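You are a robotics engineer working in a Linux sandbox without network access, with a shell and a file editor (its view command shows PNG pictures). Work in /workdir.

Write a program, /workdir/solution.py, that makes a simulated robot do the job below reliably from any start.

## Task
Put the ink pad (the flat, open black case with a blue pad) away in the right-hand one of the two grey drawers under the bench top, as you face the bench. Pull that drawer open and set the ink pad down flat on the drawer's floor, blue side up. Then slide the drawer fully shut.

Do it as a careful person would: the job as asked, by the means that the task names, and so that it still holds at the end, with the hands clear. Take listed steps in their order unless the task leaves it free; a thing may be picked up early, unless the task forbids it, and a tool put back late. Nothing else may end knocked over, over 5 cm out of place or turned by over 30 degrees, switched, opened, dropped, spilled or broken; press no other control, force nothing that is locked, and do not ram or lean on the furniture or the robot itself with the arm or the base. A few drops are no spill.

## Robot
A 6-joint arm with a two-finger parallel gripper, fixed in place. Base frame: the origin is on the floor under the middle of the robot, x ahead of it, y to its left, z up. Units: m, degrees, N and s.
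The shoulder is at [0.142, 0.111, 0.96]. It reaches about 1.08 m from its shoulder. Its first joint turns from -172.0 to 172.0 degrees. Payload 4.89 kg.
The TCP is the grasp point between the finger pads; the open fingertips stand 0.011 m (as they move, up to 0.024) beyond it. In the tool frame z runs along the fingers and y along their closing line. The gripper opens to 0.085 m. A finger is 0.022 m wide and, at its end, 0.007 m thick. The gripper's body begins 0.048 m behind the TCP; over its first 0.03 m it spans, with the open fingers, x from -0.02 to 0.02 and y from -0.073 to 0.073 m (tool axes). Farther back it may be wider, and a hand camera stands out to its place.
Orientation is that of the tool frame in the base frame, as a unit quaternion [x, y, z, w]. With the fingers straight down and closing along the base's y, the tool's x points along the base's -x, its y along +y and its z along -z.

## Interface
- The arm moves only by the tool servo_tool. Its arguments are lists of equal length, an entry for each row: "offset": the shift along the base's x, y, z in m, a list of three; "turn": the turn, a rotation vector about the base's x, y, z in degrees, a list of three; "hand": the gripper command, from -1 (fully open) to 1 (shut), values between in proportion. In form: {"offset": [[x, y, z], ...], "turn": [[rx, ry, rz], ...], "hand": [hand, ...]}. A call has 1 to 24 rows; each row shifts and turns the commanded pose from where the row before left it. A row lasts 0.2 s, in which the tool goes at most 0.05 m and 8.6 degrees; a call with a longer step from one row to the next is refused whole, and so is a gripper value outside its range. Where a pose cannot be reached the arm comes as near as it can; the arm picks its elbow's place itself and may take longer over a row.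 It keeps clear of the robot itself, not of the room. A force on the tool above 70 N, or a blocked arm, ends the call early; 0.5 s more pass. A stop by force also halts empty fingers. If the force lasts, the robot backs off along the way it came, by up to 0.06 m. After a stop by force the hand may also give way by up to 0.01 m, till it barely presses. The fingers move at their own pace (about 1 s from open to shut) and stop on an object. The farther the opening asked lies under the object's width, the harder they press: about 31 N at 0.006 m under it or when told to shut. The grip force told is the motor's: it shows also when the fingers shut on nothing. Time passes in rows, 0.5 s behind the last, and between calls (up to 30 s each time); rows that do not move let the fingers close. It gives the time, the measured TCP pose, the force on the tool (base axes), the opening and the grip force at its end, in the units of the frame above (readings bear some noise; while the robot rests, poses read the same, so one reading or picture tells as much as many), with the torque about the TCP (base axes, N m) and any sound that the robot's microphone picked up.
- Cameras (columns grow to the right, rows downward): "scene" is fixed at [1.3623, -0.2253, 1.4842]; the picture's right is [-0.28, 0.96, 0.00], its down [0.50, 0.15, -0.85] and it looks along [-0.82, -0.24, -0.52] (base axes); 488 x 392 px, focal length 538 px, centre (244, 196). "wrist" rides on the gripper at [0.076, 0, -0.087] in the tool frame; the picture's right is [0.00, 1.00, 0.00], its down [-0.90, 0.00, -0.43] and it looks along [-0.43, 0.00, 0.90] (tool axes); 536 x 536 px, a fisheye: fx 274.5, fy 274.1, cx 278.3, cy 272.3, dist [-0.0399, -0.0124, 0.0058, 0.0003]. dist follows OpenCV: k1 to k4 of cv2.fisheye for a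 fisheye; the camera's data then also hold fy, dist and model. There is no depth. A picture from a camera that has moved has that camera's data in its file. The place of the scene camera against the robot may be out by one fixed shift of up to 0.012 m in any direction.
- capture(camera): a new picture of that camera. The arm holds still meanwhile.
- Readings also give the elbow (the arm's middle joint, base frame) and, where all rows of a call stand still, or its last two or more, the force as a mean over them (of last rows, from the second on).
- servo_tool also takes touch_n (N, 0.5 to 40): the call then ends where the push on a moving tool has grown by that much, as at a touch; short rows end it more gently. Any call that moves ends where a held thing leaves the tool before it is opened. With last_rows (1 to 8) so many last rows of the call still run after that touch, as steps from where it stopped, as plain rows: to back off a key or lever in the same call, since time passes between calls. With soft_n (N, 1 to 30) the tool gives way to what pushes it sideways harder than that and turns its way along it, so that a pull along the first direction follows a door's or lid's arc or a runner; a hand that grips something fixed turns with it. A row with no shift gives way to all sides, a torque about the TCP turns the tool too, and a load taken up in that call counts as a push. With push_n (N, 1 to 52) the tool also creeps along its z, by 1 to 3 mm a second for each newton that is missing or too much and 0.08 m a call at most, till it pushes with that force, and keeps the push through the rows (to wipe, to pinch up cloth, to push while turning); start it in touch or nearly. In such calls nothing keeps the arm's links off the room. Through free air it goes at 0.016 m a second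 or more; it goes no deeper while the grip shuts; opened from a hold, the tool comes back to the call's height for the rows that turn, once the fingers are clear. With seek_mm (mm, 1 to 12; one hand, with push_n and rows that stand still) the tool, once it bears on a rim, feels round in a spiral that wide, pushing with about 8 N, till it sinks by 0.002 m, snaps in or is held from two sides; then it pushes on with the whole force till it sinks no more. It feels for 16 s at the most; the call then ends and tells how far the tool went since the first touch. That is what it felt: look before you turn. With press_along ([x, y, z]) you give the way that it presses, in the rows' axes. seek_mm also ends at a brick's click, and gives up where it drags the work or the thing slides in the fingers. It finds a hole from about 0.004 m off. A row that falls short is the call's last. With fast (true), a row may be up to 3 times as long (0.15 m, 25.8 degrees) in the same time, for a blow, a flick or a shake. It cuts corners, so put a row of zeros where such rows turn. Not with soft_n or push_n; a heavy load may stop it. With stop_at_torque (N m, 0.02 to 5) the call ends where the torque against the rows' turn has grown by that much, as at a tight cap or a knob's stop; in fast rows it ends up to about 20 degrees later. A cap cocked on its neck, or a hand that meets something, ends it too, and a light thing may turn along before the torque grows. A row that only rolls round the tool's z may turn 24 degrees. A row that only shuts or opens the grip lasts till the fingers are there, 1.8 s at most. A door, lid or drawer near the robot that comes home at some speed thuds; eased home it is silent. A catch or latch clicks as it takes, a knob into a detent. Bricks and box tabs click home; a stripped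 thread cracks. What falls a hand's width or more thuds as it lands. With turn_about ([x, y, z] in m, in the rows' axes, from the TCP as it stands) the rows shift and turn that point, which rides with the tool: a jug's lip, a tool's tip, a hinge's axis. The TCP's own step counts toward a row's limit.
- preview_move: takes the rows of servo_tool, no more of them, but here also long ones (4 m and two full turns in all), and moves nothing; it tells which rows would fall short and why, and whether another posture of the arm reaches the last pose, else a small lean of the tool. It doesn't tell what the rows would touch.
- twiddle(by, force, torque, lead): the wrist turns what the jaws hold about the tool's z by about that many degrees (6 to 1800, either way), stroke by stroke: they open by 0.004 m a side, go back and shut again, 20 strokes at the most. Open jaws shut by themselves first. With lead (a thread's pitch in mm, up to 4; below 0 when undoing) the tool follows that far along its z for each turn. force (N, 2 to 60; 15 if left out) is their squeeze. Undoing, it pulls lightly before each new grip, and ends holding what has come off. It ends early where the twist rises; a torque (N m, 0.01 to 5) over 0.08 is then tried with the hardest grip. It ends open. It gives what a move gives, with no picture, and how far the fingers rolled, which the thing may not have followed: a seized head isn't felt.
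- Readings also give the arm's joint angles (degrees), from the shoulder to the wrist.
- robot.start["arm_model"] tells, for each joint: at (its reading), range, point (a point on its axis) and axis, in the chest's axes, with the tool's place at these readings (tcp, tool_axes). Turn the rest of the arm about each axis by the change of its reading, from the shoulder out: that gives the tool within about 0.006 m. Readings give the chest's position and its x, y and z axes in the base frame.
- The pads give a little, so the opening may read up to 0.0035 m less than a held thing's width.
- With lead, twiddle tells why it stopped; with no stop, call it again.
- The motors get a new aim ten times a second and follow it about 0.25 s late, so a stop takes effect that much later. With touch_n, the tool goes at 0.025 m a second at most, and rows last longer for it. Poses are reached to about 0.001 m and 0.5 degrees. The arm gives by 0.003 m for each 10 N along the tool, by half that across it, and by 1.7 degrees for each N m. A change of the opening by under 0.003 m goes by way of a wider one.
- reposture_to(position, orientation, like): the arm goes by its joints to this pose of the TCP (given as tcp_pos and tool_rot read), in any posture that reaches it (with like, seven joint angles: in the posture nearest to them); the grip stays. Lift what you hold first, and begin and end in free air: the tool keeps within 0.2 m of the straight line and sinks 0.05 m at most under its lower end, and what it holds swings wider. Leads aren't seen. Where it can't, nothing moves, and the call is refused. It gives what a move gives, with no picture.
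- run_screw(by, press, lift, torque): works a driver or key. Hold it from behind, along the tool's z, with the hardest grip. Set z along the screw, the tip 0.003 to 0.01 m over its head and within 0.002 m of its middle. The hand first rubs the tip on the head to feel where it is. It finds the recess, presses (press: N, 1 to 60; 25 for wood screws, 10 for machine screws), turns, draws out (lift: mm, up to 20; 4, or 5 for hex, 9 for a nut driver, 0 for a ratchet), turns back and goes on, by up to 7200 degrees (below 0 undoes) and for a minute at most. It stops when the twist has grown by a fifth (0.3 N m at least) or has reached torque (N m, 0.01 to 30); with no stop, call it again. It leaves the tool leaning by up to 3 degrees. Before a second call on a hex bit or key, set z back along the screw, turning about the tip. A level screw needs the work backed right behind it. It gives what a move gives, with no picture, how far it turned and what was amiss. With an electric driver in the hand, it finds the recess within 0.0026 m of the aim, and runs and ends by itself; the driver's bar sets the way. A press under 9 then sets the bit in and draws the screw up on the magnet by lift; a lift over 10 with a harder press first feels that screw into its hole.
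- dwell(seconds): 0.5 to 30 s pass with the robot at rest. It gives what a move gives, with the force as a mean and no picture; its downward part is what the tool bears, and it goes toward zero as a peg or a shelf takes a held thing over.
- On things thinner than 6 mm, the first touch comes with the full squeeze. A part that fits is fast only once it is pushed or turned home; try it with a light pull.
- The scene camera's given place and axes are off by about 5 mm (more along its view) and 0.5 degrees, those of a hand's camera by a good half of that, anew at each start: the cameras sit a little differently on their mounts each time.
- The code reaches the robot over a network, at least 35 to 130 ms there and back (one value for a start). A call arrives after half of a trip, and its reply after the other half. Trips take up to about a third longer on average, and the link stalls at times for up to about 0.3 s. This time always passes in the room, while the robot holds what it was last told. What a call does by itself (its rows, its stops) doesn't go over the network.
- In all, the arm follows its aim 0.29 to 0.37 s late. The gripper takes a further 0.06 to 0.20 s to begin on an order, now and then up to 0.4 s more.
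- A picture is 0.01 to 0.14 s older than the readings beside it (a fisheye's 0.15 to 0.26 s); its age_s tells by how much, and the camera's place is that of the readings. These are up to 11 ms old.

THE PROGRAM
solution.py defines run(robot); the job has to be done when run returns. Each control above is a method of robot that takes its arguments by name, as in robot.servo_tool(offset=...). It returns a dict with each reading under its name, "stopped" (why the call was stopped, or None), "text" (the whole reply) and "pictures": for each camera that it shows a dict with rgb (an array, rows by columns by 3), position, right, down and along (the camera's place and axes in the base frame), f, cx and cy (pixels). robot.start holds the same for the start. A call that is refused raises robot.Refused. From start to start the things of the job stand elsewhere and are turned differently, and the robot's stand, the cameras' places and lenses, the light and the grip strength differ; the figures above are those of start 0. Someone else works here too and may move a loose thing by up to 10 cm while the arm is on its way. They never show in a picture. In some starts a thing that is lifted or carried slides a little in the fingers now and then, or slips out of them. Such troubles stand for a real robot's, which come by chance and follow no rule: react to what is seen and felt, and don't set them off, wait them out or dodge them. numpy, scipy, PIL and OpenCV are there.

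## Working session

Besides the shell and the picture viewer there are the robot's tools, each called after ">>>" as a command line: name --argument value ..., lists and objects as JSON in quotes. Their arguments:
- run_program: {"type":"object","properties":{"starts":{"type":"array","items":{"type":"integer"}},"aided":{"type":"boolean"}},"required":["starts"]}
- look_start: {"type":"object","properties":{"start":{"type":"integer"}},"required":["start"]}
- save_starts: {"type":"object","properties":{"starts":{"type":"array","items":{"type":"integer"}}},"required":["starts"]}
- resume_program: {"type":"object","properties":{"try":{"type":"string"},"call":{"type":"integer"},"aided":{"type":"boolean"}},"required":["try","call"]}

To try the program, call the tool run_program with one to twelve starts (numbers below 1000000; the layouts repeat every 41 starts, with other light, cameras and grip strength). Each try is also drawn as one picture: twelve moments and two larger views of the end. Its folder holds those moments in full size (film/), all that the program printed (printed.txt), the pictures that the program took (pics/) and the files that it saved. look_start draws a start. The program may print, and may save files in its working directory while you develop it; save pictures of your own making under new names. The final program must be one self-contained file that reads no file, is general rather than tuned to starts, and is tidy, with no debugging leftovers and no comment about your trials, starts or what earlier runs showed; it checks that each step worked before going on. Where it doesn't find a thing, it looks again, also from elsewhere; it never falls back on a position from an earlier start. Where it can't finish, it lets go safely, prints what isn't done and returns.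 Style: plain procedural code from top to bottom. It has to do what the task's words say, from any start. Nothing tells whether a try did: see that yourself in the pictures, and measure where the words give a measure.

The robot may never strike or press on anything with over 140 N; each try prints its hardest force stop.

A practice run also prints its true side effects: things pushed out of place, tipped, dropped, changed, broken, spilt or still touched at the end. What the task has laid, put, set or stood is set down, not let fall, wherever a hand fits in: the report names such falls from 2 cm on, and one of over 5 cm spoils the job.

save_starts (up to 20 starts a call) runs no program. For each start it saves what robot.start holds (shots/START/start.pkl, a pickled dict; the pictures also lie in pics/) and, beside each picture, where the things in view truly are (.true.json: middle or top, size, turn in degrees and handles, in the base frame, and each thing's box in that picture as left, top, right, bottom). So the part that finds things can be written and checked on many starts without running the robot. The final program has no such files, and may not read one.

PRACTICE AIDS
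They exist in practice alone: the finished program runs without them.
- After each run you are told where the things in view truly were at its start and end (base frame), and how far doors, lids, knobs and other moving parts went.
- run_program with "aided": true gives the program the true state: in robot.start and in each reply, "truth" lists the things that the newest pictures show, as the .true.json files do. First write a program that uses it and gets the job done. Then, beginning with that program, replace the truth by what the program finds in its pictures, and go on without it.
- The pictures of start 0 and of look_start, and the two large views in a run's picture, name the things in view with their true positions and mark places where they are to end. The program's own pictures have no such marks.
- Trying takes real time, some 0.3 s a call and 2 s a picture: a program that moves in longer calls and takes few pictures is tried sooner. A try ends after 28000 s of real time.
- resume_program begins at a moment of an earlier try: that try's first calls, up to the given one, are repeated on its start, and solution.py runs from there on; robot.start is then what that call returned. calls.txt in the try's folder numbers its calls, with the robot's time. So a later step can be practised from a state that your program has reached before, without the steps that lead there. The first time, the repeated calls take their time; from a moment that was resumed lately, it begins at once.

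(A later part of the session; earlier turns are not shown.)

```bash
cd /workdir && cat src/c_see.py
```

```text
# ---------------------------------------------------------------- seeing the ink pad

def blueness(rgb):
    rgb = rgb.astype(np.float32)
    return (rgb[..., 2] - 0.6 * rgb[..., 0] - 0.4 * rgb[..., 1]) / (rgb[..., 2] + rgb[..., 0] + 20)


def blue_outlines(pic):
    """Outlines of the deep blue patches in a picture, the largest first."""
    blue = cv2.GaussianBlur(blueness(pic["rgb"]), (0, 0), 0.8)
    mask = cv2.morphologyEx((blue > 0.22).astype(np.uint8), cv2.MORPH_OPEN, np.ones((3, 3)))
    found, _ = cv2.findContours(mask, cv2.RETR_EXTERNAL, cv2.CHAIN_APPROX_NONE)
    found = sorted((c for c in found if cv2.contourArea(c) > 60), key=cv2.contourArea, reverse=True)
    return [c[:, 0].astype(float) for c in found]


def blue_area(pic):
    """The size of the largest blue patch, in pixels."""
    return max((cv2.contourArea(c.astype(np.float32)) for c in blue_outlines(pic)), default=0.0)


def lid_contrast(pic, centre, side, support_z):
    """How much darker than its surroundings the rim of a lid on this side of the base would be."""
    along = np.cross(side, UP)
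    middle = at_height(centre + HALF_SPACING * side, support_z + 0.007)
    steps = np.linspace(-0.8, 0.8, 15)
    across = np.arange(-0.006, 0.0161, 0.001)
    scores = []
    for out, reach, run in ((side, HALF_WIDTH / 2, along * CASE_LENGTH / 2),
                            (along, CASE_LENGTH / 2, side * HALF_WIDTH / 2),
                            (-along, CASE_LENGTH / 2, side * HALF_WIDTH / 2)):
        grey = colours(pic, lattice(middle + reach * out, out, across, run, steps)).mean(-1)
        rim, outside = grey[:, :11].min(1), np.median(grey[:, 14:], axis=1)
        scores.append((outside - rim) / (outside + 5))
    return float(np.mean(np.clip(scores, 0, 0.6)))


def find_pad(pic, support_z, allowed=lambda centre: True):
    """The ink pad lying on a level support: the middle of its blue patch and the way to its lid."""
    best = None
    for outline in blue_outlines(pic):
        flat = onto_level(pic, outline, support_z + BLUE_HEIGHT)
        corners = cv2.boxPoints(cv2.minAreaRect(flat[:, :2].astype(np.float32))).astype(float)
        short, long = sorted((corners[1] - corners[0], corners[2] - corners[1]), key=np.linalg.norm)
        centre = at_height(corners.mean(0), support_z + BLUE_HEIGHT)
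        pixel = np.linalg.norm(centre - pic["position"]) / pic["f"]
        length, width = np.linalg.norm(long), np.linalg.norm(short)
        misfit = max(abs(length + pixel - BLUE_LENGTH), abs(width + pixel - BLUE_WIDTH))
        if misfit > 0.012 + 3 * pixel or not allowed(centre):
            continue
        if cv2.contourArea(flat[:, :2].astype(np.float32)) < 0.65 * length * width:
            continue
        side = unit(level(short))
        contrasts = [lid_contrast(pic, centre, s, support_z) for s in (side, -side)]
        score = max(contrasts) - 10 * misfit
        if max(contrasts) > 0.15 and (best is None or score > best.score):
            lid = side if contrasts[0] > contrasts[1] else -side
            best = SimpleNamespace(centre=centre, lid=lid, support=support_z, score=score, overturned=False)
    return best


def find_overturned(pic, middle, out):
    """The ink pad lying blue side down on the drawer's floor; its half farther out stands for the lid."""
    cell = 0.003
    span = np.arange(-0.27, 0.27, cell)
    sizes = np.array([CASE_LENGTH, CASE_SPAN]) / cell
    best = None
    for angle in range(-90, 90, 3):
        lid = about_z(angle) @ out
        points = lattice(middle + CASE_HEIGHT * UP, lid, span, np.cross(UP, lid), span)
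        grey = cv2.GaussianBlur(np.log(colours(pic, points).mean(-1) + 10), (0, 0), 1)
        rims = []
        for axis, sign in ((0, 1), (0, -1), (1, 1), (1, -1)):
            step = np.clip(np.roll(grey, -3 * sign, axis) - np.roll(grey, 2 * sign, axis), -0.1, 0.6)
            rim = ndimage.uniform_filter1d(step, round(sizes[1 - axis]), 1 - axis)
            rims.append(np.roll(rim, -sign * int(sizes[axis] / 2), axis))
        inside = (abs((points - middle) @ out) < 0.17) & (abs((points - middle) @ np.cross(UP, out)) < 0.17)
        score = inside * (np.mean(rims, axis=0) + np.min(rims, axis=0))
        spot = np.unravel_index(score.argmax(), score.shape)
        if score[spot] > (best.score if best else 0.3):
            centre = points[spot] - HALF_SPACING / 2 * lid
            best = SimpleNamespace(centre=centre, lid=lid, support=middle[2], score=score[spot], overturned=True)
    return best


# ---------------------------------------------------------------- seeing the bench

def find_front_edge(pic, near):
    """The edge of the bench top that faces the robot: a point on it and its outward normal."""
    cell = 0.004
    span = np.arange(-0.6, 0.6, cell)
    points = lattice(at_height(near, BENCH_Z), np.array([1.0, 0, 0]), span, np.array([0, 1.0, 0]), span)
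    seen = in_view(pic, points)
    rgb = cv2.GaussianBlur(colours(pic, points), (0, 0), 0.8)
    red, warmth = rgb[..., 0], (rgb[..., 0] - rgb[..., 2]) / (rgb[..., 0] + rgb[..., 2] + 1)
    around = seen & (np.hypot(*np.meshgrid(span, span)) < 0.16) & (warmth > 0.02)
    if around.sum() < 300:
        return None
    wood = seen & (red > 0.68 * np.median(red[around])) & (warmth < np.median(warmth[around]) + 0.1)
    wood &= (warmth > 0.4 * np.median(warmth[around])) | (red > np.median(red[around]))
    labels, _ = ndimage.label(ndimage.binary_opening(wood, iterations=2))
    if not labels[around].any():
        return None
    top = ndimage.binary_fill_holes(labels == np.bincount(labels[around & (labels > 0)]).argmax())
    border = top & ~ndimage.binary_erosion(top) & ndimage.binary_erosion(seen, iterations=3)
    slope_y, slope_x = np.gradient(ndimage.gaussian_filter(top.astype(float), 3))
    spots = points[border][:, :2]
    outward = -np.stack([slope_x[border], slope_y[border]], -1)
    outward /= np.linalg.norm(outward, axis=1, keepdims=True) + 1e-12
    best = np.zeros(len(spots), bool)
    for angle in np.radians(np.arange(0, 360, 0.5)):
        normal = np.array([np.cos(angle), np.sin(angle)])
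        offsets = spots @ normal
        facing = (outward @ normal > 0.9) & (offsets < -0.15) & (abs(offsets - near[:2] @ normal) < 0.45)
        ordered = np.sort(offsets[facing])
        counts = np.searchsorted(ordered, ordered + 2 * cell) - np.arange(len(ordered))
        if len(ordered) and counts.max() > best.sum():
            low = ordered[counts.argmax()]
            best = facing & (offsets >= low) & (offsets <= low + 2 * cell)
    if best.sum() * cell < 0.25:
        return None
    middle = spots[best].mean(0)
    normal = level(np.linalg.svd(spots[best] - middle, full_matrices=False)[2][1])
    normal *= -np.sign(normal[:2] @ middle)
    point = at_height(near, BENCH_Z) + normal * ((middle - near[:2]) @ normal[:2])
    return point, normal


def find_bars(pic, origin, out, sideways, heights):
    """Bright level bars of a handle's length on a dark ground, looked for in an upright plane."""
    right = np.cross(UP, out)
    cell = 0.002
    us, vs = np.arange(*sideways, cell), np.arange(*heights, cell / 2)
    points = lattice(origin, right, us, UP, vs)
    rgb = colours(pic, points)
    grey = np.log(rgb.mean(-1) + 10)
    ground = np.maximum(np.roll(grey, 13, 0), np.roll(grey, -13, 0))
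    ridge = ndimage.maximum_filter1d(ndimage.uniform_filter1d(grey, 5, 0) - ground, 5, 0)
    ridge *= in_view(pic, points)
    steady = ndimage.percentile_filter(ridge, 25, size=(1, int(0.85 * HANDLE_LENGTH / cell)))
    beyond = ndimage.uniform_filter1d(np.maximum(ridge, 0), 20, 1)
    reach = int((HANDLE_LENGTH / 2 + 0.04) / cell)
    score = steady - np.maximum(np.roll(beyond, reach, 1), np.roll(beyond, -reach, 1))
    score[:25], score[-25:], score[:, :reach], score[:, -reach:] = 0, 0, 0, 0
    bars = []
    while score.max() > 0.12:
        row, col = np.unravel_index(score.argmax(), score.shape)
        score[max(row - 40, 0):row + 40, max(col - reach * 2, 0):col + reach * 2] = 0
        profile = np.median(grey[row - 20:row + 21, col - 22:col + 23], axis=1)
        dark = max(profile[:5].mean(), profile[-5:].mean())
        lit = np.flatnonzero(profile > dark + 0.3 * (profile.max() - dark))
        middle = row - 20 + (lit[0] + lit[-1]) / 2
        line = grey[int(middle) - 3:int(middle) + 4, col - reach:col + reach + 1].max(0)
        ends = np.flatnonzero(line > dark + 0.4 * (np.median(line[reach - 20:reach + 20]) - dark))
        length = (ends[-1] - ends[0]) * cell
        around = np.log(rgb[[row - 22, row - 16, row + 16, row + 22], col - reach:col + reach] + 10).reshape(-1, 3)
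        spread = np.percentile(abs(around - np.median(around, axis=0)).max(-1), 75)
        if 0.7 < length / HANDLE_LENGTH < 1.4 and spread < 0.2:
            u = us[col - reach] + cell * (ends[0] + ends[-1]) / 2
            bars.append(origin + u * right + (vs[0] + middle * cell / 2) * UP)
    return bars


def front_goes_on(pic, handle, out, side):
    """Whether another drawer front adjoins this handle's drawer, on its right (1) or left (-1)."""
    face = handle - HANDLE_STANDOFF * out
    way = side * np.cross(UP, out)
    heights = np.linspace(-0.05, 0.02, 8)
    own = colours(pic, lattice(face, way, DRAWER_WIDTH / 2 - np.linspace(0.04, 0.08, 8), UP, heights))
    beside = colours(pic, lattice(face, way, DRAWER_WIDTH / 2 + np.linspace(0.04, 0.11, 8), UP, heights))
    tint = np.median(own.reshape(-1, 3), axis=0)
    return np.median(abs(np.log((beside + 10) / (tint + 10))).max(-1)) < 0.15


def crossing(sightings):
    """The point nearest to some lines of sight, each given by a camera's place and a point on it."""
    matrix, vector = np.zeros((3, 3)), np.zeros(3)
    for eye, point in sightings:
        way = unit(point - eye)
        across = (np.eye(3) - np.outer(way, way)) / np.linalg.norm(point - eye) ** 2
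        matrix += across
        vector += across @ eye
    return np.linalg.solve(matrix, vector)


def camera_error(pic, tcp, axes, width):
    """How far the hand camera sits from its given place (its own axes), going by the open fingers."""
    tip = np.linspace([0.7 * FINGER_HALF_WIDTH, 1, OPEN_TIP], [-0.7 * FINGER_HALF_WIDTH, 1, OPEN_TIP], 8)
    side = np.linspace([-FINGER_HALF_WIDTH, 1, OPEN_TIP - 0.004], [-FINGER_HALF_WIDTH, 1, OPEN_TIP - 0.024], 8)
    edges = np.vstack([np.vstack([tip, side]) * [1, s * width / 2, 1] for s in (1, -1)])
    outward = np.tile(np.repeat([[0, 0, 0.001], [-0.001, 0, 0]], 8, axis=0), (2, 1))
    inner, outer = (tcp + (edges + s * outward) @ axes.T for s in (-1.5, 1.5))
    best = np.zeros(3)
    for step, count in ((0.001, 10), (0.00025, 4)):
        span = step * np.arange(-count, count + 1)
        shifts = best + np.stack(np.meshgrid(span, span, span), -1).reshape(-1, 3)
        moved = (shifts @ camera_axes(pic))[:, None]
        light, dark = (np.log(colours(pic, p - moved).mean(-1) + 10) for p in (outer, inner))
        contrast = np.clip(light - dark, -0.3, 1.0).reshape(len(shifts), 4, 8).mean(-1)
        k = contrast.sum(-1).argmax()
        best = shifts[k]
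    return best if contrast[k].min() > 0.12 else None
```

```bash
cd /workdir && sed -n 1,330p src/e_main.py
```

```text
# ---------------------------------------------------------------- the drawer

def outward(job, p):
    """The level direction from the arm's foot to a point."""
    return unit(level(p - job.arm.points[0]))


def overviews(job):
    """Pictures of the room: from the fixed camera, then also from the hand turned to several sides."""
    yield look(job, "scene")
    for angle in (-20, -55, -90, -40, 10, 50, 90):
        way = about_z(angle) @ [1, 0, 0]
        go(job, at_height(job.arm.points[0] + 0.55 * way, BENCH_Z + 0.3), tool_frame(-way, way, 15), must_arrive=False)
        yield look(job, "scene")
        yield look(job)


def find_bench(job):
    """The ink pad's rough place, and the point and outward normal of the bench edge before it."""
    for pic in overviews(job):
        pad = find_pad(pic, BENCH_Z)
        edge = pad and find_front_edge(pic, pad.centre)
        if edge:
            return (pad.centre, *edge)
    raise Unfinished("the ink pad wasn't seen on the bench")


def look_from(job, p, rot):
    """A picture from a pose before the drawers, or None if the arm can't get there."""
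    if not reaches(job, [(p, rot)]):
        return None
    go_round(job, p, rot, rot[:, 1], must_arrive=False)
    return look(job) if np.linalg.norm(place_now(job) - p) < 0.05 else None


def sight_bars(job, front, out):
    """Handles seen from above, near a point of the drawer fronts: each with its picture."""
    for aside, back in ((0, 0), (-0.15, 0.03), (0.15, -0.03), (-0.3, 0), (0.3, 0)):
        spot = at_height(front + aside * np.cross(UP, out) + back * out, BENCH_Z)
        pic = look_from(job, spot + 0.2 * out + 0.15 * UP, tool_frame(out, -out, 22))
        for bar in find_bars(pic, spot + 0.02 * out, out, (-0.9, 0.7), (-0.27, -0.02)) if pic else []:
            yield pic, bar


def find_handle(job, edge, out):
    """The middle of the right-hand drawer's handle, from a high and a low view."""
    for high, bar in sight_bars(job, edge, out):
        if front_goes_on(high, bar, out, 1) or not front_goes_on(high, bar, out, -1):
            continue
        low = look_from(job, at_height(bar + 0.2 * out, BENCH_Z - 0.03), tool_frame(out, -out, 50))
        for again in find_bars(low, bar, out, (-0.25, 0.25), (-0.1, 0.1)) if low else []:
            handle = crossing([(high["position"], bar), (low["position"], again)])
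            apart = np.linalg.norm(np.cross(handle - again, unit(again - low["position"])))
            if apart < 0.008 and abs((handle - bar) @ out) < 0.09:
                return handle
    raise Unfinished("the drawer's handle wasn't seen")


def choose_handle_hold(job, handle, out):
    """Tool axes that hold the bar between an upper and a lower finger for the whole pull."""
    right = np.cross(UP, out)
    for lean in (70, 60, 50):
        for x in (right, -right):
            rot = tool_frame(x, -out, lean)
            ready = handle - 0.09 * rot[:, 2]
            if reaches(job, [(p, rot) for p in (ready, handle, ready + PULL * out)]):
                return rot
    raise Unfinished("the arm can't reach the drawer's handle")


def grip_handle(job, handle, rot):
    """Tells whether the fingers came to hold the bar; if not they are drawn back."""
    ready = handle - 0.07 * rot[:, 2]
    set_opening(job, 0.045)
    go_round(job, ready, rot, rot[:, 0])
    if move(job, handle - 0.008 * rot[:, 2], rot, speed=0.03, touch_n=8):
        set_opening(job, 0, soft_n=8)
        if holds_handle(job):
            return True
    release_handle(job)
    return False


def holds_handle(job):
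    return 0.006 < job.now["width"] < 0.016


def release_handle(job):
    set_opening(job, 0.045)
    go(job, place_now(job) - 0.06 * axes_now(job)[:, 2], speed=0.1)
    set_opening(job, FULL_OPENING)


def over_handle(drawer):
    """A pose with the hand upright and clear above the open drawer's handle."""
    return at_height(drawer.handle + drawer.travel * drawer.out, BENCH_Z + 0.08), tool_frame(drawer.rot[:, 0])


def open_drawer(job, edge, out):
    """Finds the right-hand drawer and pulls it out."""
    for _ in range(3):
        handle = find_handle(job, edge, out)
        rot = choose_handle_hold(job, handle, out)
        if grip_handle(job, handle, rot):
            break
    else:
        raise Unfinished("the fingers didn't get hold of the drawer's handle")
    home = place_now(job)
    drawer = SimpleNamespace(handle=handle, out=out, right=np.cross(UP, out), rot=rot, home=home,
                             floor=handle[2] - HANDLE_TO_FLOOR, travel=0.0)
    for _ in range(3):
        move(job, place_now(job) + (PULL - drawer.travel) * out, speed=0.1, soft_n=8)
        if holds_handle(job):
            drawer.travel = (place_now(job) - home) @ out
            if drawer.travel > PULL - 0.03:
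                drawer.out = unit(level(place_now(job) - home))
                drawer.right = np.cross(UP, drawer.out)
                release_handle(job)
                go_round(job, *over_handle(drawer), drawer.right)
                return drawer
        else:
            release_handle(job)
            regrip_handle(job, drawer)
    raise Unfinished("the drawer didn't come out far enough")


def regrip_handle(job, drawer):
    """Looks how far out the drawer stands, and takes its handle."""
    for share in (1, 0.5, 0):
        for pic, bar in sight_bars(job, drawer.handle + share * drawer.travel * drawer.out, drawer.out):
            moved = onto_level(pic, project(pic, bar), drawer.handle[2]) - drawer.handle
            if abs(moved @ drawer.right) < 0.03 and -0.02 < moved @ drawer.out < PULL + 0.08:
                drawer.travel = moved @ drawer.out
                go_round(job, *over_handle(drawer), drawer.right)
                if grip_handle(job, drawer.handle + drawer.travel * drawer.out, drawer.rot):
                    return
    raise Unfinished("the fingers didn't get hold of the drawer's handle again")


def shut_drawer(job, drawer):
    """Slides the drawer in by its handle and eases it home against its stop."""
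    go(job, *over_handle(drawer))
    if not grip_handle(job, drawer.handle + drawer.travel * drawer.out, drawer.rot):
        regrip_handle(job, drawer)
    for _ in range(3):
        left = (place_now(job) - drawer.home) @ drawer.out
        move(job, place_now(job) - max(left - 0.012, 0) * drawer.out, speed=0.1, soft_n=8)
        met = feel(job, -0.023 * drawer.out, 12, step=0.001)
        drawer.travel = (place_now(job) - drawer.home) @ drawer.out
        held = holds_handle(job)
        release_handle(job)
        if met and held and drawer.travel < 0.006:
            go(job, place_now(job) + 0.08 * drawer.out + 0.05 * UP)
            return
        regrip_handle(job, drawer)
    raise Unfinished("the drawer didn't go fully in")


# ---------------------------------------------------------------- the ink pad

def depth(drawer, points):
    """How far points lie behind the bench's front edge."""
    return (drawer.handle - points) @ drawer.out - HANDLE_TO_EDGE


def over_opening(drawer, points, margin=0.0):
    """Whether all points lie over the part of the drawer's floor that is drawn out."""
    length = drawer.travel + HANDLE_TO_EDGE - HANDLE_TO_INSIDE
    return bool(np.all(abs(depth(drawer, points) + length / 2) < length / 2 - margin)
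                and np.all(abs((points - drawer.handle) @ drawer.right) < INSIDE_WIDTH / 2 - margin))


def opening_middle(drawer):
    return at_height(drawer.handle + (drawer.travel - HANDLE_TO_EDGE - HANDLE_TO_INSIDE) / 2 * drawer.out, drawer.floor)


def robot_side(job, drawer):
    """The way along the bench from the drawer toward the robot."""
    return drawer.right * np.sign((job.arm.points[0] - drawer.handle) @ drawer.right)


def case_middle(pad):
    return pad.centre + HALF_SPACING / 2 * pad.lid


def see_pad(pic, drawer):
    """The ink pad in a picture, flat and blue side up on the bench or in the drawer, or None."""
    found = (find_pad(pic, BENCH_Z, lambda p: -0.04 < depth(drawer, p) < 0.45),
             find_pad(pic, drawer.floor, lambda p: over_opening(drawer, p) or over_opening(drawer, p + 0.1 * drawer.out)))
    return max(filter(None, found), key=lambda pad: pad.score, default=None)


def rise(job, height=BENCH_Z + 0.08):
    if place_now(job)[2] < height - 0.005:
        back = 0.01 * outward(job, place_now(job)) * (place_now(job)[2] > BENCH_Z)
        go(job, at_height(place_now(job) - back, height))


def look_at(job, spot):
    """A picture of a spot on the bench or in the drawer, from above."""
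    way = outward(job, spot)
    reach = min((spot - job.arm.points[0]) @ way - 0.1, 0.86)
    rise(job)
    go(job, at_height(job.arm.points[0] + reach * way, BENCH_Z + 0.15), tool_frame(-way, way, 10), must_arrive=False)
    return look(job)


def see_in_drawer(job, drawer):
    """The ink pad as seen from over the drawer, whichever side is up, or None."""
    pic = look_at(job, opening_middle(drawer))
    return see_pad(pic, drawer) or find_overturned(pic, opening_middle(drawer), drawer.out)


def search_pad(job, drawer, guess):
    """Looks for the ink pad where it should be, then in the drawer and along the bench."""
    for spot in [guess] + [drawer.handle - 0.14 * drawer.out + s * drawer.right for s in (0.1, 0.35, -0.15)]:
        pad = see_pad(look_at(job, spot), drawer)
        if pad is None:
            afar = see_pad(look(job, "scene"), drawer)
            pad = see_pad(look_at(job, afar.centre), drawer) if afar else see_in_drawer(job, drawer)
        if pad:
            return pad
    raise Unfinished("the ink pad wasn't seen lying on the bench or in the drawer")


def hand_fits(drawer, p, rot, support):
    """Whether the hand at this pose keeps off what stands round the support."""
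    points = p + HAND_OUTLINE @ rot.T
    if support < BENCH_Z:
        return over_opening(drawer, points[points[:, 2] < BENCH_Z - 0.02], 0.008) and depth(drawer, points).max() < -0.008
    return depth(drawer, points).max() < FREE_DEPTH and points[:, 2].min() > support + 0.02


def arm_fits(job, drawer, poses):
    """Whether the arm can follow these poses with its wrist clear of the open drawer's walls and front."""
    def is_clear(wrist):
        beside = depth(drawer, wrist) + drawer.travel - HANDLE_STANDOFF
        above = wrist[:, 2] - drawer.floor - FRONT_HEIGHT
        return above.min() > WRIST_RADIUS / 2 and np.hypot(beside, above).min() > WRIST_RADIUS

    return reaches(job, poses, is_clear)


def way_down(p, rot):
    """The poses on the way to a pose from above the bench: high, hovering and there."""
    hover = p + 0.045 * UP
    return [(at_height(hover, max(hover[2], BENCH_Z + 0.08)), rot), (hover, rot), (p, rot)]


def grip_place(pad, rot):
    """The TCP with the open fingers astride the base, one of them just touching the lid's floor."""
    tip = OPEN_TIP * abs(rot[2, 2]) + FINGER_HALF_WIDTH * abs(rot[2, 0])
    return at_height(pad.centre + HINGE_BULGE / 2 * pad.lid, pad.support + LID_FLOOR + tip)


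def choose_grip(job, drawer, pad, most_lean):
    """The most upright tool axes that can grip the base across its width, or None."""
    along = np.cross(pad.lid, UP)
    along *= np.sign(along @ outward(job, pad.centre))
    for lean in range(0, most_lean + 1, 4):
        for x in (-along, along):
            rot = tool_frame(x, along, lean)
            p = grip_place(pad, rot)
            if hand_fits(drawer, p, rot, pad.support) and arm_fits(job, drawer, way_down(p, rot)):
                return rot
    return None


def come_over(job, p, rot):
    """Brings the hand down from above the bench to hover over a pose."""
    for pose in way_down(p, rot)[:2]:
        if np.linalg.norm(pose[0] - place_now(job)) > 0.01:
            go(job, *pose)


def still_there(job, drawer, pad):
    """The pad as seen now, unless it has been moved."""
    seen = see_pad(look(job), drawer)
    if seen and np.linalg.norm(seen.centre - pad.centre) < 0.015 and seen.lid @ pad.lid > 0.99:
        return seen
    return None


def choose_shift(job, drawer, pad):
    """A shift of the pad, over the bench or the drawer's floor, to where an upright hand can grip it."""
    if pad.support < BENCH_Z:
        return level(opening_middle(drawer) - case_middle(pad))
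    lid = pad.centre + HALF_SPACING * pad.lid
    ahead = min(depth(drawer, case_middle(pad)) - 0.075, depth(drawer, lid) - 0.05)
    for aside in np.arange(0, 0.3, 0.025):
        shift = ahead * drawer.out + aside * robot_side(job, drawer)
        farther = pad.centre + shift + 0.02 * outward(job, pad.centre + shift)
        if choose_grip(job, drawer, SimpleNamespace(centre=farther, lid=pad.lid, support=BENCH_Z), 0) is not None:
            break
    return shift


def choose_fingertip(job, drawer, pad, shift):
    """A pose with the shut fingertips on the lid's floor from which the arm can make the shift, or None."""
    way = outward(job, pad.centre)
    along = np.cross(pad.lid, UP)
    spots = [pad.centre + (HALF_SPACING + a) * pad.lid + b * along for a in (-0.015, 0.015) for b in (-0.03, 0, 0.03)]
    if pad.support == BENCH_Z:
        spots = [spot for spot in spots if depth(drawer, spot) > 0.02]
    face = pad.support + (CASE_HEIGHT - 0.003 if pad.overturned else LID_FLOOR)
    tips = np.array([[a * FINGER_HALF_WIDTH, b * FINGER_THICKNESS, SHUT_TIP] for a in (1, -1) for b in (1, -1)])
    for lean in (0, 8, 16, 24, 32, 40, 48):
        for spot in sorted(spots, key=lambda s: -s @ shift)[:3]:
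            for spin in (0, 45, -45, 90, -90, 150, -150):
                rot = tool_frame(-way, way, lean) @ about_z(spin)
                corners = tips @ rot.T
                p = at_height(spot - corners.mean(0), face - corners[:, 2].min())
                if not all(hand_fits(drawer, q, rot, pad.support) for q in (p, p + shift)):
                    continue
                if arm_fits(job, drawer, way_down(p + 0.005 * way, rot) + [(p + shift, rot)]):
                    return p, rot
    return None


def touch_down(job, p, rot):
    """Lowers the fingertips onto what lies at a pose; tells whether they met it at about that height."""
    go(job, p + 0.02 * UP, rot)
    return feel(job, -0.028 * UP, 3) and abs(place_now(job)[2] - p[2]) < 0.006


def drag(job, shift, rot=None, force=4):
    """Moves the fingertips while they bear down on the pad."""
    move(job, place_now(job) + shift, rot, speed=0.05, rest=0, push_n=force, press_along=[0, 0, -1])
```

```bash
cd /workdir && sed -n 331,624p src/e_main.py; cat dev/b.sh dev/e9.py dev/e8.py dev/sum.py dev/sum2.py dev/trace.py
```

```text
def slide_pad(job, drawer, pad):
    """Slides the pad to a handier place with the shut fingertips on its lid; gives its likely place, or None."""
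    shift = choose_shift(job, drawer, pad)
    pose = choose_fingertip(job, drawer, pad, shift)
    if pose is None:
        return None
    come_over(job, *pose)
    seen = pad if pad.overturned else still_there(job, drawer, pad)
    if seen is None:
        return pad.centre
    set_opening(job, 0)
    on_lid = touch_down(job, pose[0] + seen.centre - pad.centre, pose[1])
    if on_lid:
        drag(job, shift)
    leave_pad(job)
    return pad.centre + shift * on_lid


def holds_pad(job):
    return job.hand > 0 and abs(job.now["width"] - HALF_WIDTH) < 0.011


def leave_pad(job):
    """Opens the hand and lifts it off the pad; fingers that have lost it lift first, so as not to brush it."""
    if holds_pad(job):
        set_opening(job, FULL_OPENING)
    go(job, place_now(job) + 0.04 * UP, speed=0.1)
    if job.hand > 0:
        set_opening(job, FULL_OPENING)


def grip_pad(job, drawer, pad, rot):
    """Grips the base across its width; gives the pad as it is held, or None with the hand open above it."""
    come_over(job, grip_place(pad, rot), rot)
    seen = still_there(job, drawer, pad)
    if seen is None:
        return None
    rot = about_z(np.degrees(np.cross(pad.lid, seen.lid)[2])) @ rot
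    p = grip_place(seen, rot)
    for _ in range(3):
        go(job, p + 0.02 * UP, rot, speed=0.1)
        if np.linalg.norm(level(place_now(job) - p)) < 0.0012:
            break
    if feel(job, -0.03 * UP, 2) and abs(place_now(job)[2] - p[2]) < 0.006:
        move(job, place_now(job) + 0.002 * UP, rest=0)
        set_opening(job, 0)
        pic = look(job)
        held = see_pad(pic, drawer)
        if holds_pad(job) and held and np.linalg.norm(held.centre - seen.centre) < 0.012:
            seen.area, seen.width = blue_area(pic), job.now["width"]
            return seen
    leave_pad(job)
    return None


def has_slid(job, pad):
    """Whether the held pad has shifted in the fingers since the last look at it."""
    before, pad.area = pad.area, blue_area(look(job))
    return abs(job.now["width"] - pad.width) > 0.002 or abs(pad.area - before) > 0.045 * before


def choose_route(job, drawer, pad):
    """Poses low over the bench, poses squared up over the drawer, and the TCP's height with the pad on its floor."""
    start, rot = place_now(job), axes_now(job)
    lifted = start + 0.018 * UP
    resting = drawer.floor + start[2] - pad.support
    side = robot_side(job, drawer)
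    middle = at_height(opening_middle(drawer), lifted[2])
    for aside in np.arange(np.clip((case_middle(pad) - middle) @ side, -0.07, 0.11), 0.3, 0.03):
        for lid in sorted((side, -side), key=lambda way: -way @ pad.lid):
            angle = np.degrees(np.arctan2(np.cross(pad.lid, lid)[2], pad.lid @ lid))
            square = about_z(angle) @ rot
            hand = HAND_OUTLINE @ square.T @ drawer.out
            centred = middle - (HALF_SPACING - HINGE_BULGE) / 2 * lid
            end = centred + min(aside, 0.07) * side - (hand.max() + hand.min()) / 2 * drawer.out
            if pad.support < BENCH_Z:
                over_bench, over_drawer = [], [(lifted, rot), (end, square)]
            else:
                brink = centred + aside * side + (depth(drawer, middle) - 0.07) * drawer.out
                legs = int(max(np.linalg.norm(brink - lifted) / 0.12, abs(angle) / 50)) + 1
                over_bench = [(lifted + s * (brink - lifted), about_z(s * angle) @ rot) for s in np.linspace(0, 1, legs + 1)]
                over_drawer = [(end, square), (at_height(end, resting + 0.025), square)]
            if arm_fits(job, drawer, over_bench + over_drawer):
                return over_bench, over_drawer, resting
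    raise Unfinished("no way was found to carry the ink pad to the drawer")


def still_held(job):
    """Whether the pad is still in the fingers; if not, the hand is taken clear and opened."""
    if holds_pad(job) and not lost_hold(job):
        return True
    print("The ink pad slipped out of the fingers.")
    leave_pad(job)
    return False


def carry_to(job, p, rot, speed):
    """Moves the held pad; tells whether it is still held."""
    if not move(job, p, rot, speed, rest=0) and not lost_hold(job):
        raise Unfinished("the ink pad met something on its way")
    return still_held(job)


def set_down(job, height):
    """Lowers the held pad until it rests, and lets go; tells whether it was held till then."""
    met = feel(job, (height - 0.015 - place_now(job)[2]) * UP, 3, step=0.004)
    if not still_held(job):
        return False
    if not met:
        raise Unfinished("nothing was felt under the ink pad")
    leave_pad(job)
    return True


def carry_pad(job, drawer, pad):
    """Takes the held pad into the drawer, or back onto the bench if it slides there; tells if it was set down inside."""
    over_bench, over_drawer, resting = choose_route(job, drawer, pad)
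    start_z = place_now(job)[2]
    for p, rot in over_bench:
        if not carry_to(job, p, rot, 0.15):
            return False
        if has_slid(job, pad):
            print("The ink pad slid in the fingers and is set down for a new grip.")
            set_down(job, start_z)
            return False
    return all(carry_to(job, p, rot, 0.22) for p, rot in over_drawer) and set_down(job, resting)


# ---------------------------------------------------------------- an ink pad that has fallen blue side down

def upright_over(job, drawer, pad, lid):
    """The open fingertips' place on the overturned pad's hinge, and their axes before and after it is turned."""
    start = at_height(case_middle(pad), drawer.floor + CASE_HEIGHT + OPEN_TIP)
    for sign in (1, -1):
        rot, turned = tool_frame(sign * pad.lid), tool_frame(sign * lid)
        if arm_fits(job, drawer, way_down(start, rot) + [(start, turned)]):
            return start, rot, turned
    raise Unfinished("the overturned ink pad lies out of the arm's reach")


def twist_pad(job, drawer, pad, lid):
    """Turns the overturned pad on the floor to a new heading, and brings it to the drawer's middle."""
    start, rot, turned = upright_over(job, drawer, pad, lid)
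    come_over(job, start, rot)
    if touch_down(job, start, rot):
        drag(job, choose_shift(job, drawer, pad), turned, 8)


def lid_lies_toward(job, drawer, pad, way):
    """Whether the overturned pad's end on this side is its lid, which dips under a touch."""
    middle, rot, _ = upright_over(job, drawer, pad, pad.lid)
    come_over(job, middle, rot)
    heights = []
    for sign in (1, -1):
        touch_down(job, middle + sign * 0.055 * way, rot)
        heights.append(place_now(job)[2])
        go(job, place_now(job) + 0.02 * UP)
    return heights[0] < heights[1]


def turning_poses(drawer, way, x):
    """The hand's poses before the lid, along the arc that tips the pad up at a wall, and on to laying it down."""
    middle = opening_middle(drawer)

    def lower_tip_at(along, height, lean):
        rot = tool_frame(x, way, lean)
        tip = rot @ [0, -np.sign(rot[:, 1] @ way) * FORK / 2, FORK_TIP]
        return middle + along * way + height * UP - tip, rot

    arc = []
    for share in np.linspace(0, 1, 13):
        angle, radius = np.radians(2 + 55 * share), CASE_SPAN - 0.003 - 0.015 * share ** 1.5
        along = INSIDE_WIDTH / 2 - radius * np.cos(angle)
        arc.append(lower_tip_at(along, radius * np.sin(angle), 33 - 13 * share ** 2))
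    stops = ((0.12, 0.165, x, 10), (0.03, 0.165, x, 0), (0.03, 0.165, -x, 0), (0.0, 0.145, -x, 33))
    across = [(middle + along * way + height * UP, tool_frame(facing, way, lean))
              for along, height, facing, lean in stops]
    return SimpleNamespace(way=way, start=lower_tip_at(-CASE_SPAN / 2 - 0.015, 0.004, 33), arc=arc, across=across)


def choose_turning(job, drawer):
    """Poses for turning the pad over at one of the side walls."""
    for way in (-robot_side(job, drawer), robot_side(job, drawer)):
        for x in (drawer.out, -drawer.out):
            turning = turning_poses(drawer, way, x)
            if arm_fits(job, drawer, way_down(*turning.start) + turning.arc[::4] + turning.across):
                return turning
    raise Unfinished("the arm can't reach to turn the ink pad over")


def tip_up(job, turning):
    """Pushes the pad to the wall with a finger under its lid, tips it up and pinches the lid; tells if it did."""
    set_opening(job, FORK)
    come_over(job, *turning.start)
    if not touch_down(job, *turning.start):
        return False
    move(job, place_now(job) + 0.001 * UP, rest=0)
    places, axes = zip(*turning.arc)
    if not feel(job, level(places[0] - turning.start[0]) + 0.015 * turning.way, 4, step=0.005):
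        return False
    turns = [Rotation.from_matrix(b @ a.T).as_rotvec(degrees=True) for a, b in zip(axes, axes[1:])]
    if not send(job, np.diff(places, axis=0), turns, touch_n=20):
        return False
    set_opening(job, 0)
    return job.now["width"] > 0.003


def turn_over(job, turning):
    """Stands the overturned pad up, turns it about and lets it down blue side up on the lower finger."""
    print("The ink pad lies blue side down in the drawer and is turned over.")
    if tip_up(job, turning) and all(move(job, p, rot, 0.1, rest=0) for p, rot in turning.across):
        feel(job, -0.05 * UP, 2)
        set_opening(job, FORK)
        feel(job, -0.07 * turning.way - 0.07 * UP, 3, step=0.005)
    else:
        set_opening(job, FORK)
    go(job, place_now(job) - 0.015 * turning.way + 0.03 * UP, speed=0.1)
    rise(job)
    set_opening(job, FULL_OPENING)


def right_pad(job, drawer, pad):
    """The next step toward getting the overturned pad blue side up: centring, squaring, turning over."""
    turning = choose_turning(job, drawer)
    square = turning.way * np.sign(pad.lid @ turning.way)
    off_centre = np.linalg.norm(choose_shift(job, drawer, pad))
    if off_centre > 0.025:
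        if slide_pad(job, drawer, pad) is None:
            raise Unfinished("the overturned ink pad lies out of the hand's reach")
    elif off_centre > 0.012 or pad.lid @ square < 0.99:
        twist_pad(job, drawer, pad, square)
    elif lid_lies_toward(job, drawer, pad, turning.way):
        twist_pad(job, drawer, pad, -square)
    else:
        turn_over(job, turning)


# ---------------------------------------------------------------- the job

def stow_pad(job, drawer, guess):
    """Brings the ink pad onto the drawer's floor and sees it lie there; tells whether the hand set it down."""
    laid, slides = False, 0
    for _ in range(24):
        pad = search_pad(job, drawer, guess)
        inside = pad.support < BENCH_Z
        if pad.overturned:
            right_pad(job, drawer, pad)
            guess, laid = opening_middle(drawer), False
            continue
        if inside and laid:
            return True
        guess, laid = pad.centre, False
        rot = choose_grip(job, drawer, pad, 8 if slides < 2 else 24)
        if rot is None:
            guess = slide_pad(job, drawer, pad)
            slides += 1
            if guess is None and inside:
                return False
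            if guess is None:
                raise Unfinished("the ink pad lies out of the arm's reach")
            continue
        pad = grip_pad(job, drawer, pad, rot)
        if pad:
            laid = carry_pad(job, drawer, pad)
            guess = place_now(job)
    raise Unfinished("the ink pad couldn't be gripped and carried")


def let_go(job):
    """Lowers what the hand holds onto what lies below it, opens the hand and draws it back."""
    if holds_pad(job):
        feel(job, -0.25 * UP, 3, step=0.005)
    set_opening(job, job.now["width"] + 0.035)
    feel(job, -0.08 * axes_now(job)[:, 2], 15, step=0.005)


def run(robot):
    job = SimpleNamespace(robot=robot, arm=arm_model(robot.start), now=robot.start, hand=-1.0,
                          camera_shift=None)
    undone = ["open the drawer", "set the ink pad down in it", "shut the drawer"]
    try:
        pad_place, edge, out = find_bench(job)
        drawer = open_drawer(job, edge, out)
        undone.pop(0)
        if not stow_pad(job, drawer, pad_place):
            print("Not done: setting the ink pad down by hand; it lies flat where it fell in the drawer.")
        undone.pop(0)
        shut_drawer(job, drawer)
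        print("The ink pad lies in the right-hand drawer, and the drawer is shut.")
    except (Unfinished, robot.Refused) as trouble:
        let_go(job)
        print(f"Not done: {', '.join(undone)} ({trouble}).")
#!/bin/bash
cd /workdir; cat src/*.py dev/trace.py "$@" > solution.py; python3 -c "import ast;ast.parse(open('solution.py').read())"

# practice only: let the pad go with its middle just past the bench edge, once
_carry_to=carry_to; _done=[False]
def carry_to(job,p,rot,speed):
    if speed>0.2 and not _done[0]:
        _done[0]=True
        d=level(p-place_now(job)); k=int(abs(p[0])*1e5)%3
        out=_D[0].out
        move(job,place_now(job)+d*(0.085+0.008*k)/(d@out),rot,speed); set_opening(job,FULL_OPENING); return False
    return _carry_to(job,p,rot,speed)
_D=[None]; _stow=stow_pad
def stow_pad(job,drawer,guess):
    _D[0]=drawer; see_in_drawer(job,drawer); return _stow(job,drawer,guess)
_rp=right_pad; _k=[0]
def right_pad(job,drawer,pad):
    _k[0]+=1
    if _k[0]>LIMIT: raise Unfinished('dev limit')
    return _rp(job,drawer,pad)
LIMIT=8

# practice only: blind scene camera for find_bench, first handle estimate wrong, handle lost once while shutting
_ov=overviews
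def overviews(job):
    for pic in _ov(job):
        if 'dist' in pic: yield pic
_fh=find_handle; _n=[0]
def find_handle(job,front,out,w):
    h=_fh(job,front,out,w); _n[0]+=1
    return h+np.array([0,0,0.03]) if _n[0]==1 else h
_sd=shut_drawer
def shut_drawer(job,drawer):
    drawer.travel+=0.04
    return _sd(job,drawer)
import sys,glob,re,os
import numpy as np
for d in sorted(glob.glob(f'/workdir/runs/{sys.argv[1]}_*'),key=lambda s:int(s.split('start')[1])):
    L=open(d+'/trace.txt').read().split('\n'); ev=[]; last=None; true=None
    for l in L:
        if 'TRUE' in l: true=l.split('TRUE')[1]
        if '= choose_shift' in l: ev.append('DRAG%.2f'%np.linalg.norm([float(x) for x in re.findall(r'-?\d+\.\d*',l.split(']')[0])]))
        if '= carry_pad' in l: ev.append('carry:'+l.split()[2])
        if '= see_pad None' in l: ev.append('none')
        if '= camera_error None' in l: ev.append('nocal')
        if 'heard' in l: ev.append(l.split()[1].split('<')[1]+':'+l.split("'heard': ")[1].strip("'}"))
        if 'out of reach' in l: ev.append('REACH@'+l.split()[0])
        if 'left the tool' in l: ev.append('LEFT@'+l.split()[0])
        if ' feel<grip_pad' in l: ev.append('z%.4f'%float(l.split('[')[1].split(']')[0].split(',')[2]))
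        if 'set_opening<grip_pad' in l or 'set_opening<grip_handle' in l and float(l.split(' w ')[1].split()[0])<0.03: ev.append('w'+l.split(' w ')[1].split()[0])
        if ' feel<set_down' in l: ev.append('down%.4f/w%s'%(float(l.split('[')[1].split(']')[0].split(',')[2]),l.split(' w ')[1].split()[0]))
        if ' hover<' in l and 'PIC' in l: ev.append('h')
        if '= has_slid True' in l: ev.append('SLID')
    print(os.path.basename(d),' '.join(ev),'|',true or '')
import sys,glob,re,os
for d in sorted(glob.glob(f'/workdir/runs/{sys.argv[1]}_*'),key=lambda s:int(s.split('start')[1])):
    ev=[]; true=''
    for l in open(d+'/trace.txt'):
        if 'TRUE' in l: true=re.sub(r'blue \[.*?\] ','',l.split('TRUE')[1]).strip()
        if '= find_overturned' in l: ev.append('\n   '+true+(' None' if 'None' in l else ' s'+re.search(r'score=np.float\d+\((\d\.\d\d)',l).group(1)))
        if 'drag<slide_pad' in l: ev.append('slide')
        if 'drag<twist_pad' in l: ev.append('twist')
        for k in ('lid_lies_toward','tip_up','carry_pad'):
            if '= '+k in l: ev.append(k[:5]+':'+l.split()[2][0])
        if 'choose_fingertip None' in l: ev.append('notip')
        if 'out of reach' in l: ev.append('REACH@'+l.split()[0])
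        if 'left the tool' in l: ev.append('LEFT@'+l.split()[0])
        if 'heard' in l: ev.append('thud@'+l.split()[0])
    print(os.path.basename(d),' '.join(ev),'|',true)


import sys as _sys, pickle as _pickle, time as _time
_LOG=[None]
def _log(*a):
    if _LOG[0] is None: _LOG[0]=open('trace.txt','w')
    print(*a,file=_LOG[0],flush=True)
def _callers():
    f=_sys._getframe(2); names=[]
    while f and len(names)<3:
        n=f.f_code.co_name
        if n not in ('send','move','look','w','<lambda>'): names.append(n)
        f=f.f_back
    return '<'.join(names[:2])
class _Proxy:
    def __init__(s,r): s.r=r; s.start=r.start; s.Refused=r.Refused; s.k=0
    def servo_tool(s,**kw):
        r=s.r.servo_tool(**kw); s.k+=1
        extra={k:v for k,v in r.items() if not k.startswith('stopped') and k not in ('mean force','text', 'clock', 'tcp_pos', 'tool_rot', 'contact_force', 'wrist_torque', 'width', 'gripper_force', 'joint angles', 'elbow', "joints allow a turn about the tool's z of", 'chest position', 'chest axes', 'truth', 'pictures')}
        _log(s.k,_callers(),'t',r['clock'],r['tcp_pos'],'F',np.round(r.get('mean force',r['contact_force']),1).tolist(),'w',r['width'],'J',[int(j) for i,j in enumerate(r['joint angles']) if i!=2],(r['stopped'] or '')[:60],str(extra)[:200] if extra else '')
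        return r
    def preview_move(s,**kw):
        r=s.r.preview_move(**kw); s.k+=1; _log(s.k,'preview',r['text'][:120]); return r
    def capture(s,**kw):
        r=s.r.capture(**kw); s.k+=1
        t={x['name']:x for x in r.get('truth',[])}.get('ink pad')
        tp=''
        if t:
            y=np.radians(t['yaw']); b=np.array([np.sin(y),-np.cos(y),0]); tp=f"TRUE c {t['centre']} blue {np.round(np.array(t['centre'])+0.037*b,4)} lid {np.round(-b[:2],2)} tilt {t['tilt']}"
        _log(s.k,_callers(),'PIC',kw['camera'],tp)
        return r
def _wrap(name):
    f=globals()[name]
    def w(*a,**k):
        t=_time.process_time(); r=f(*a,**k)
        with np.printoptions(precision=4,suppress=True): _log('   =',name,' '.join(str(r).split())[:230] if name!='choose_route' else len(r[0]),'(%.2fs)'%(_time.process_time()-t))
        return r
    globals()[name]=w
for _n in ('find_bench','camera_error','find_handle','see_pad','blue_area','has_slid','choose_shift','choose_fingertip','choose_route','carry_pad','find_overturned','lid_lies_toward','tip_up'): _wrap(_n)
_run=run
def run(robot): _run(_Proxy(robot))
```

```bash
cd /workdir && dev/b.sh dev/e9.py && grep -h preview runs/02*/trace.txt | sort | cut -d' ' -f2- | cut -c1-140 | sort | uniq -c | sort -rn | head; grep -rn "would fall short" dev/*.py | head
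```

```text
    121 preview every row is in reach
      1 preview would fall short: row 2, 3 (row 2: the arm would meet the robot's body; short by 0.173 m and 64.0 degrees; another postu
      1 preview would fall short: row 2, 3 (row 2: the arm would meet the robot's body; short by 0.17 m and 64.0 degrees; another postur
      1 preview would fall short: row 2, 3 (row 2: the arm would meet the robot's body; short by 0.155 m and 58.0 degrees; another postu
```

>>> run_program --starts '[238,210,242,239,205,222]' --aided true

```text
start 238: the program ran to its end; ended at 266 s after 132 calls; force stops 0; side effects: none; picture: runs/026_start238/film.png
truly, at the start (base frame, m): right bench drawer middle [0.622, -0.589, 0.691], slid to 0.0 (shut 0.0, open 0.38); ink pad middle [0.567, -0.618, 0.858], turned -145.0 degrees
truly, at the end (base frame, m): right bench drawer middle [0.622, -0.589, 0.691], slid to 0.0 (shut 0.0, open 0.38)
truly, parts that move: right bench drawer slides from 0 (shut) to 380 (open) mm: 0 at the start, 0 to 319.1 on the way, 0 at the end
The ink pad lies blue side down in the drawer and is turned over.
The ink pad lies in the right-hand drawer, and the drawer is shut.

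start 210: the program ran to its end; ended at 313 s after 148 calls; force stops 0; side effects: none; picture: runs/026_start210/film.png
truly, at the start (base frame, m): right bench drawer middle [1.085, -0.149, 0.691], slid to 0.0 (shut 0.0, open 0.38); ink pad middle [0.986, -0.136, 0.858], turned -130.0 degrees
truly, at the end (base frame, m): right bench drawer middle [1.085, -0.149, 0.691], slid to 0.0 (shut 0.0, open 0.38)
truly, parts that move: right bench drawer slides from 0 (shut) to 380 (open) mm: 0 at the start, 0 to 318.6 on the way, 0 at the end
The ink pad lies blue side down in the drawer and is turned over.
The ink pad lies blue side down in the drawer and is turned over.
The ink pad lies in the right-hand drawer, and the drawer is shut.

start 242: the program ran to its end; ended at 325 s after 150 calls; force stops 0; side effects: none; picture: runs/026_start242/film.png
truly, at the start (base frame, m): right bench drawer middle [0.661, -0.873, 0.691], slid to 0.0 (shut 0.0, open 0.38); ink pad middle [0.48, -0.816, 0.858], turned 151.0 degrees
truly, at the end (base frame, m): right bench drawer middle [0.661, -0.873, 0.691], slid to 0.0 (shut 0.0, open 0.38)
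truly, parts that move: right bench drawer slides from 0 (shut) to 380 (open) mm: 0 at the start, 0 to 318.6 on the way, 0 at the end
The ink pad lies blue side down in the drawer and is turned over.
The ink pad lies in the right-hand drawer, and the drawer is shut.

start 239: the program ran to its end; ended at 78 s after 47 calls; force stops 0; side effects: ink pad tipped; ink pad was dropped, not set down; ink pad was let fall 12 cm into its place; picture: runs/026_start239/film.png
truly, at the start (base frame, m): right bench drawer middle [1.014, -0.361, 0.691], slid to 0.0 (shut 0.0, open 0.38); ink pad middle [0.872, -0.333, 0.858], turned -152.0 degrees
truly, at the end (base frame, m): right bench drawer middle [0.789, -0.136, 0.691], slid to 0.3188 (shut 0.0, open 0.38); ink pad middle [0.752, -0.298, 0.708], turned 159.0 degrees; right bench drawer inside top [0.851, -0.198, 0.653], turned -135.0 degrees
truly, parts that move: right bench drawer slides from 0 (shut) to 380 (open) mm: 0 at the start, 0 to 318.8 on the way, 318.8 at the end
Not done: set the ink pad down in it, shut the drawer (the overturned ink pad lies out of the hand's reach).

start 205: the program ran to its end; ended at 268 s after 128 calls; force stops 0; side effects: none; picture: runs/026_start205/film.png
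truly, at the start (base frame, m): right bench drawer middle [0.611, -0.872, 0.691], slid to 0.0 (shut 0.0, open 0.38); ink pad middle [0.52, -0.8, 0.858], turned 9.0 degrees
truly, at the end (base frame, m): right bench drawer middle [0.611, -0.872, 0.691], slid to -0.0 (shut 0.0, open 0.38)
truly, parts that move: right bench drawer slides from 0 (shut) to 380 (open) mm: 0 at the start, 0 to 319.6 on the way, -0 at the end
The ink pad lies blue side down in the drawer and is turned over.
The ink pad lies in the right-hand drawer, and the drawer is shut.

start 222: the program ran to its end; ended at 267 s after 126 calls; force stops 0; side effects: none; picture: runs/026_start222/film.png
truly, at the start (base frame, m): right bench drawer middle [0.611, -0.872, 0.691], slid to 0.0 (shut 0.0, open 0.38); ink pad middle [0.44, -0.83, 0.858], turned 82.0 degrees
truly, at the end (base frame, m): right bench drawer middle [0.611, -0.872, 0.691], slid to -0.0 (shut 0.0, open 0.38)
truly, parts that move: right bench drawer slides from 0 (shut) to 380 (open) mm: 0 at the start, 0 to 318.9 on the way, -0 at the end
The ink pad lies blue side down in the drawer and is turned over.
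The ink pad lies in the right-hand drawer, and the drawer is shut.
```

```bash
cd /workdir && python3 dev/sum2.py 026; grep -rn "would fall short" runs/*/calls.txt | head -3; ls runs | wc -l
```

```text
026_start205 
   c [0.52, -0.8, 0.858] lid [-0.16  0.99] tilt 0 None slide thud@49 carry:F 
   c [0.512, -0.64, 0.661] lid [0.99 0.12] tilt 180 s0.92 slide 
   c [0.615, -0.558, 0.661] lid [0.99 0.12] tilt 180 s1.01 lid_l:F tip_u:T carry:T | c [0.65, -0.57, 0.661] lid [-1.  0.] tilt 0
026_start210 
   c [0.986, -0.136, 0.858] lid [ 0.77 -0.64] tilt 0 s0.31 thud@38 carry:F 
   c [0.85, -0.061, 0.661] lid [0.63 0.78] tilt 180 s0.85 slide 
   c [0.863, 0.076, 0.661] lid [0.63 0.78] tilt 180 s0.95 lid_l:F tip_u:F 
   c [0.864, 0.077, 0.661] lid [0.64 0.77] tilt 180 s0.95 lid_l:F tip_u:T carry:T thud@144 | c [0.885, 0.077, 0.661] lid [-0.71 -0.71] tilt 0
026_start222 slide thud@47 carry:F 
   c [0.518, -0.647, 0.661] lid [1.   0.07] tilt 180 s0.96 slide 
   c [0.614, -0.556, 0.661] lid [1.   0.07] tilt 180 s0.97 lid_l:F tip_u:T carry:T | c [0.625, -0.571, 0.661] lid [-1.  0.] tilt 0
026_start238 thud@39 carry:F 
   c [0.376, -0.658, 0.661] lid [-0.16  0.99] tilt 180 s0.55 slide 
   c [0.306, -0.599, 0.661] lid [-0.16  0.99] tilt 180 s0.33 twist 
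   c [0.302, -0.599, 0.661] lid [-0.02  1.  ] tilt 180 s0.37 lid_l:F tip_u:T carry:T | c [0.32, -0.575, 0.661] lid [ 0. -1.] tilt 0
026_start239 
   c [0.872, -0.333, 0.858] lid [ 0.47 -0.88] tilt 0 None thud@39 carry:F 
   c [0.752, -0.298, 0.708] lid [-0.36 -0.93] tilt 90 s0.38 notip | c [0.752, -0.298, 0.708] lid [-0.36 -0.93] tilt 90
026_start242 thud@40 carry:F 
   c [0.63, -0.64, 0.661] lid [-0.82  0.57] tilt 180 s0.88 slide 
   c [0.662, -0.557, 0.661] lid [-0.82  0.57] tilt 180 s0.88 twist 
   c [0.664, -0.554, 0.661] lid [-1.    0.07] tilt 180 s0.93 lid_l:T twist twist 
   c [0.658, -0.553, 0.661] lid [1.   0.05] tilt 180 s0.93 lid_l:F tip_u:T carry:T | c [0.679, -0.573, 0.661] lid [-1.  0.] tilt 0
131
```

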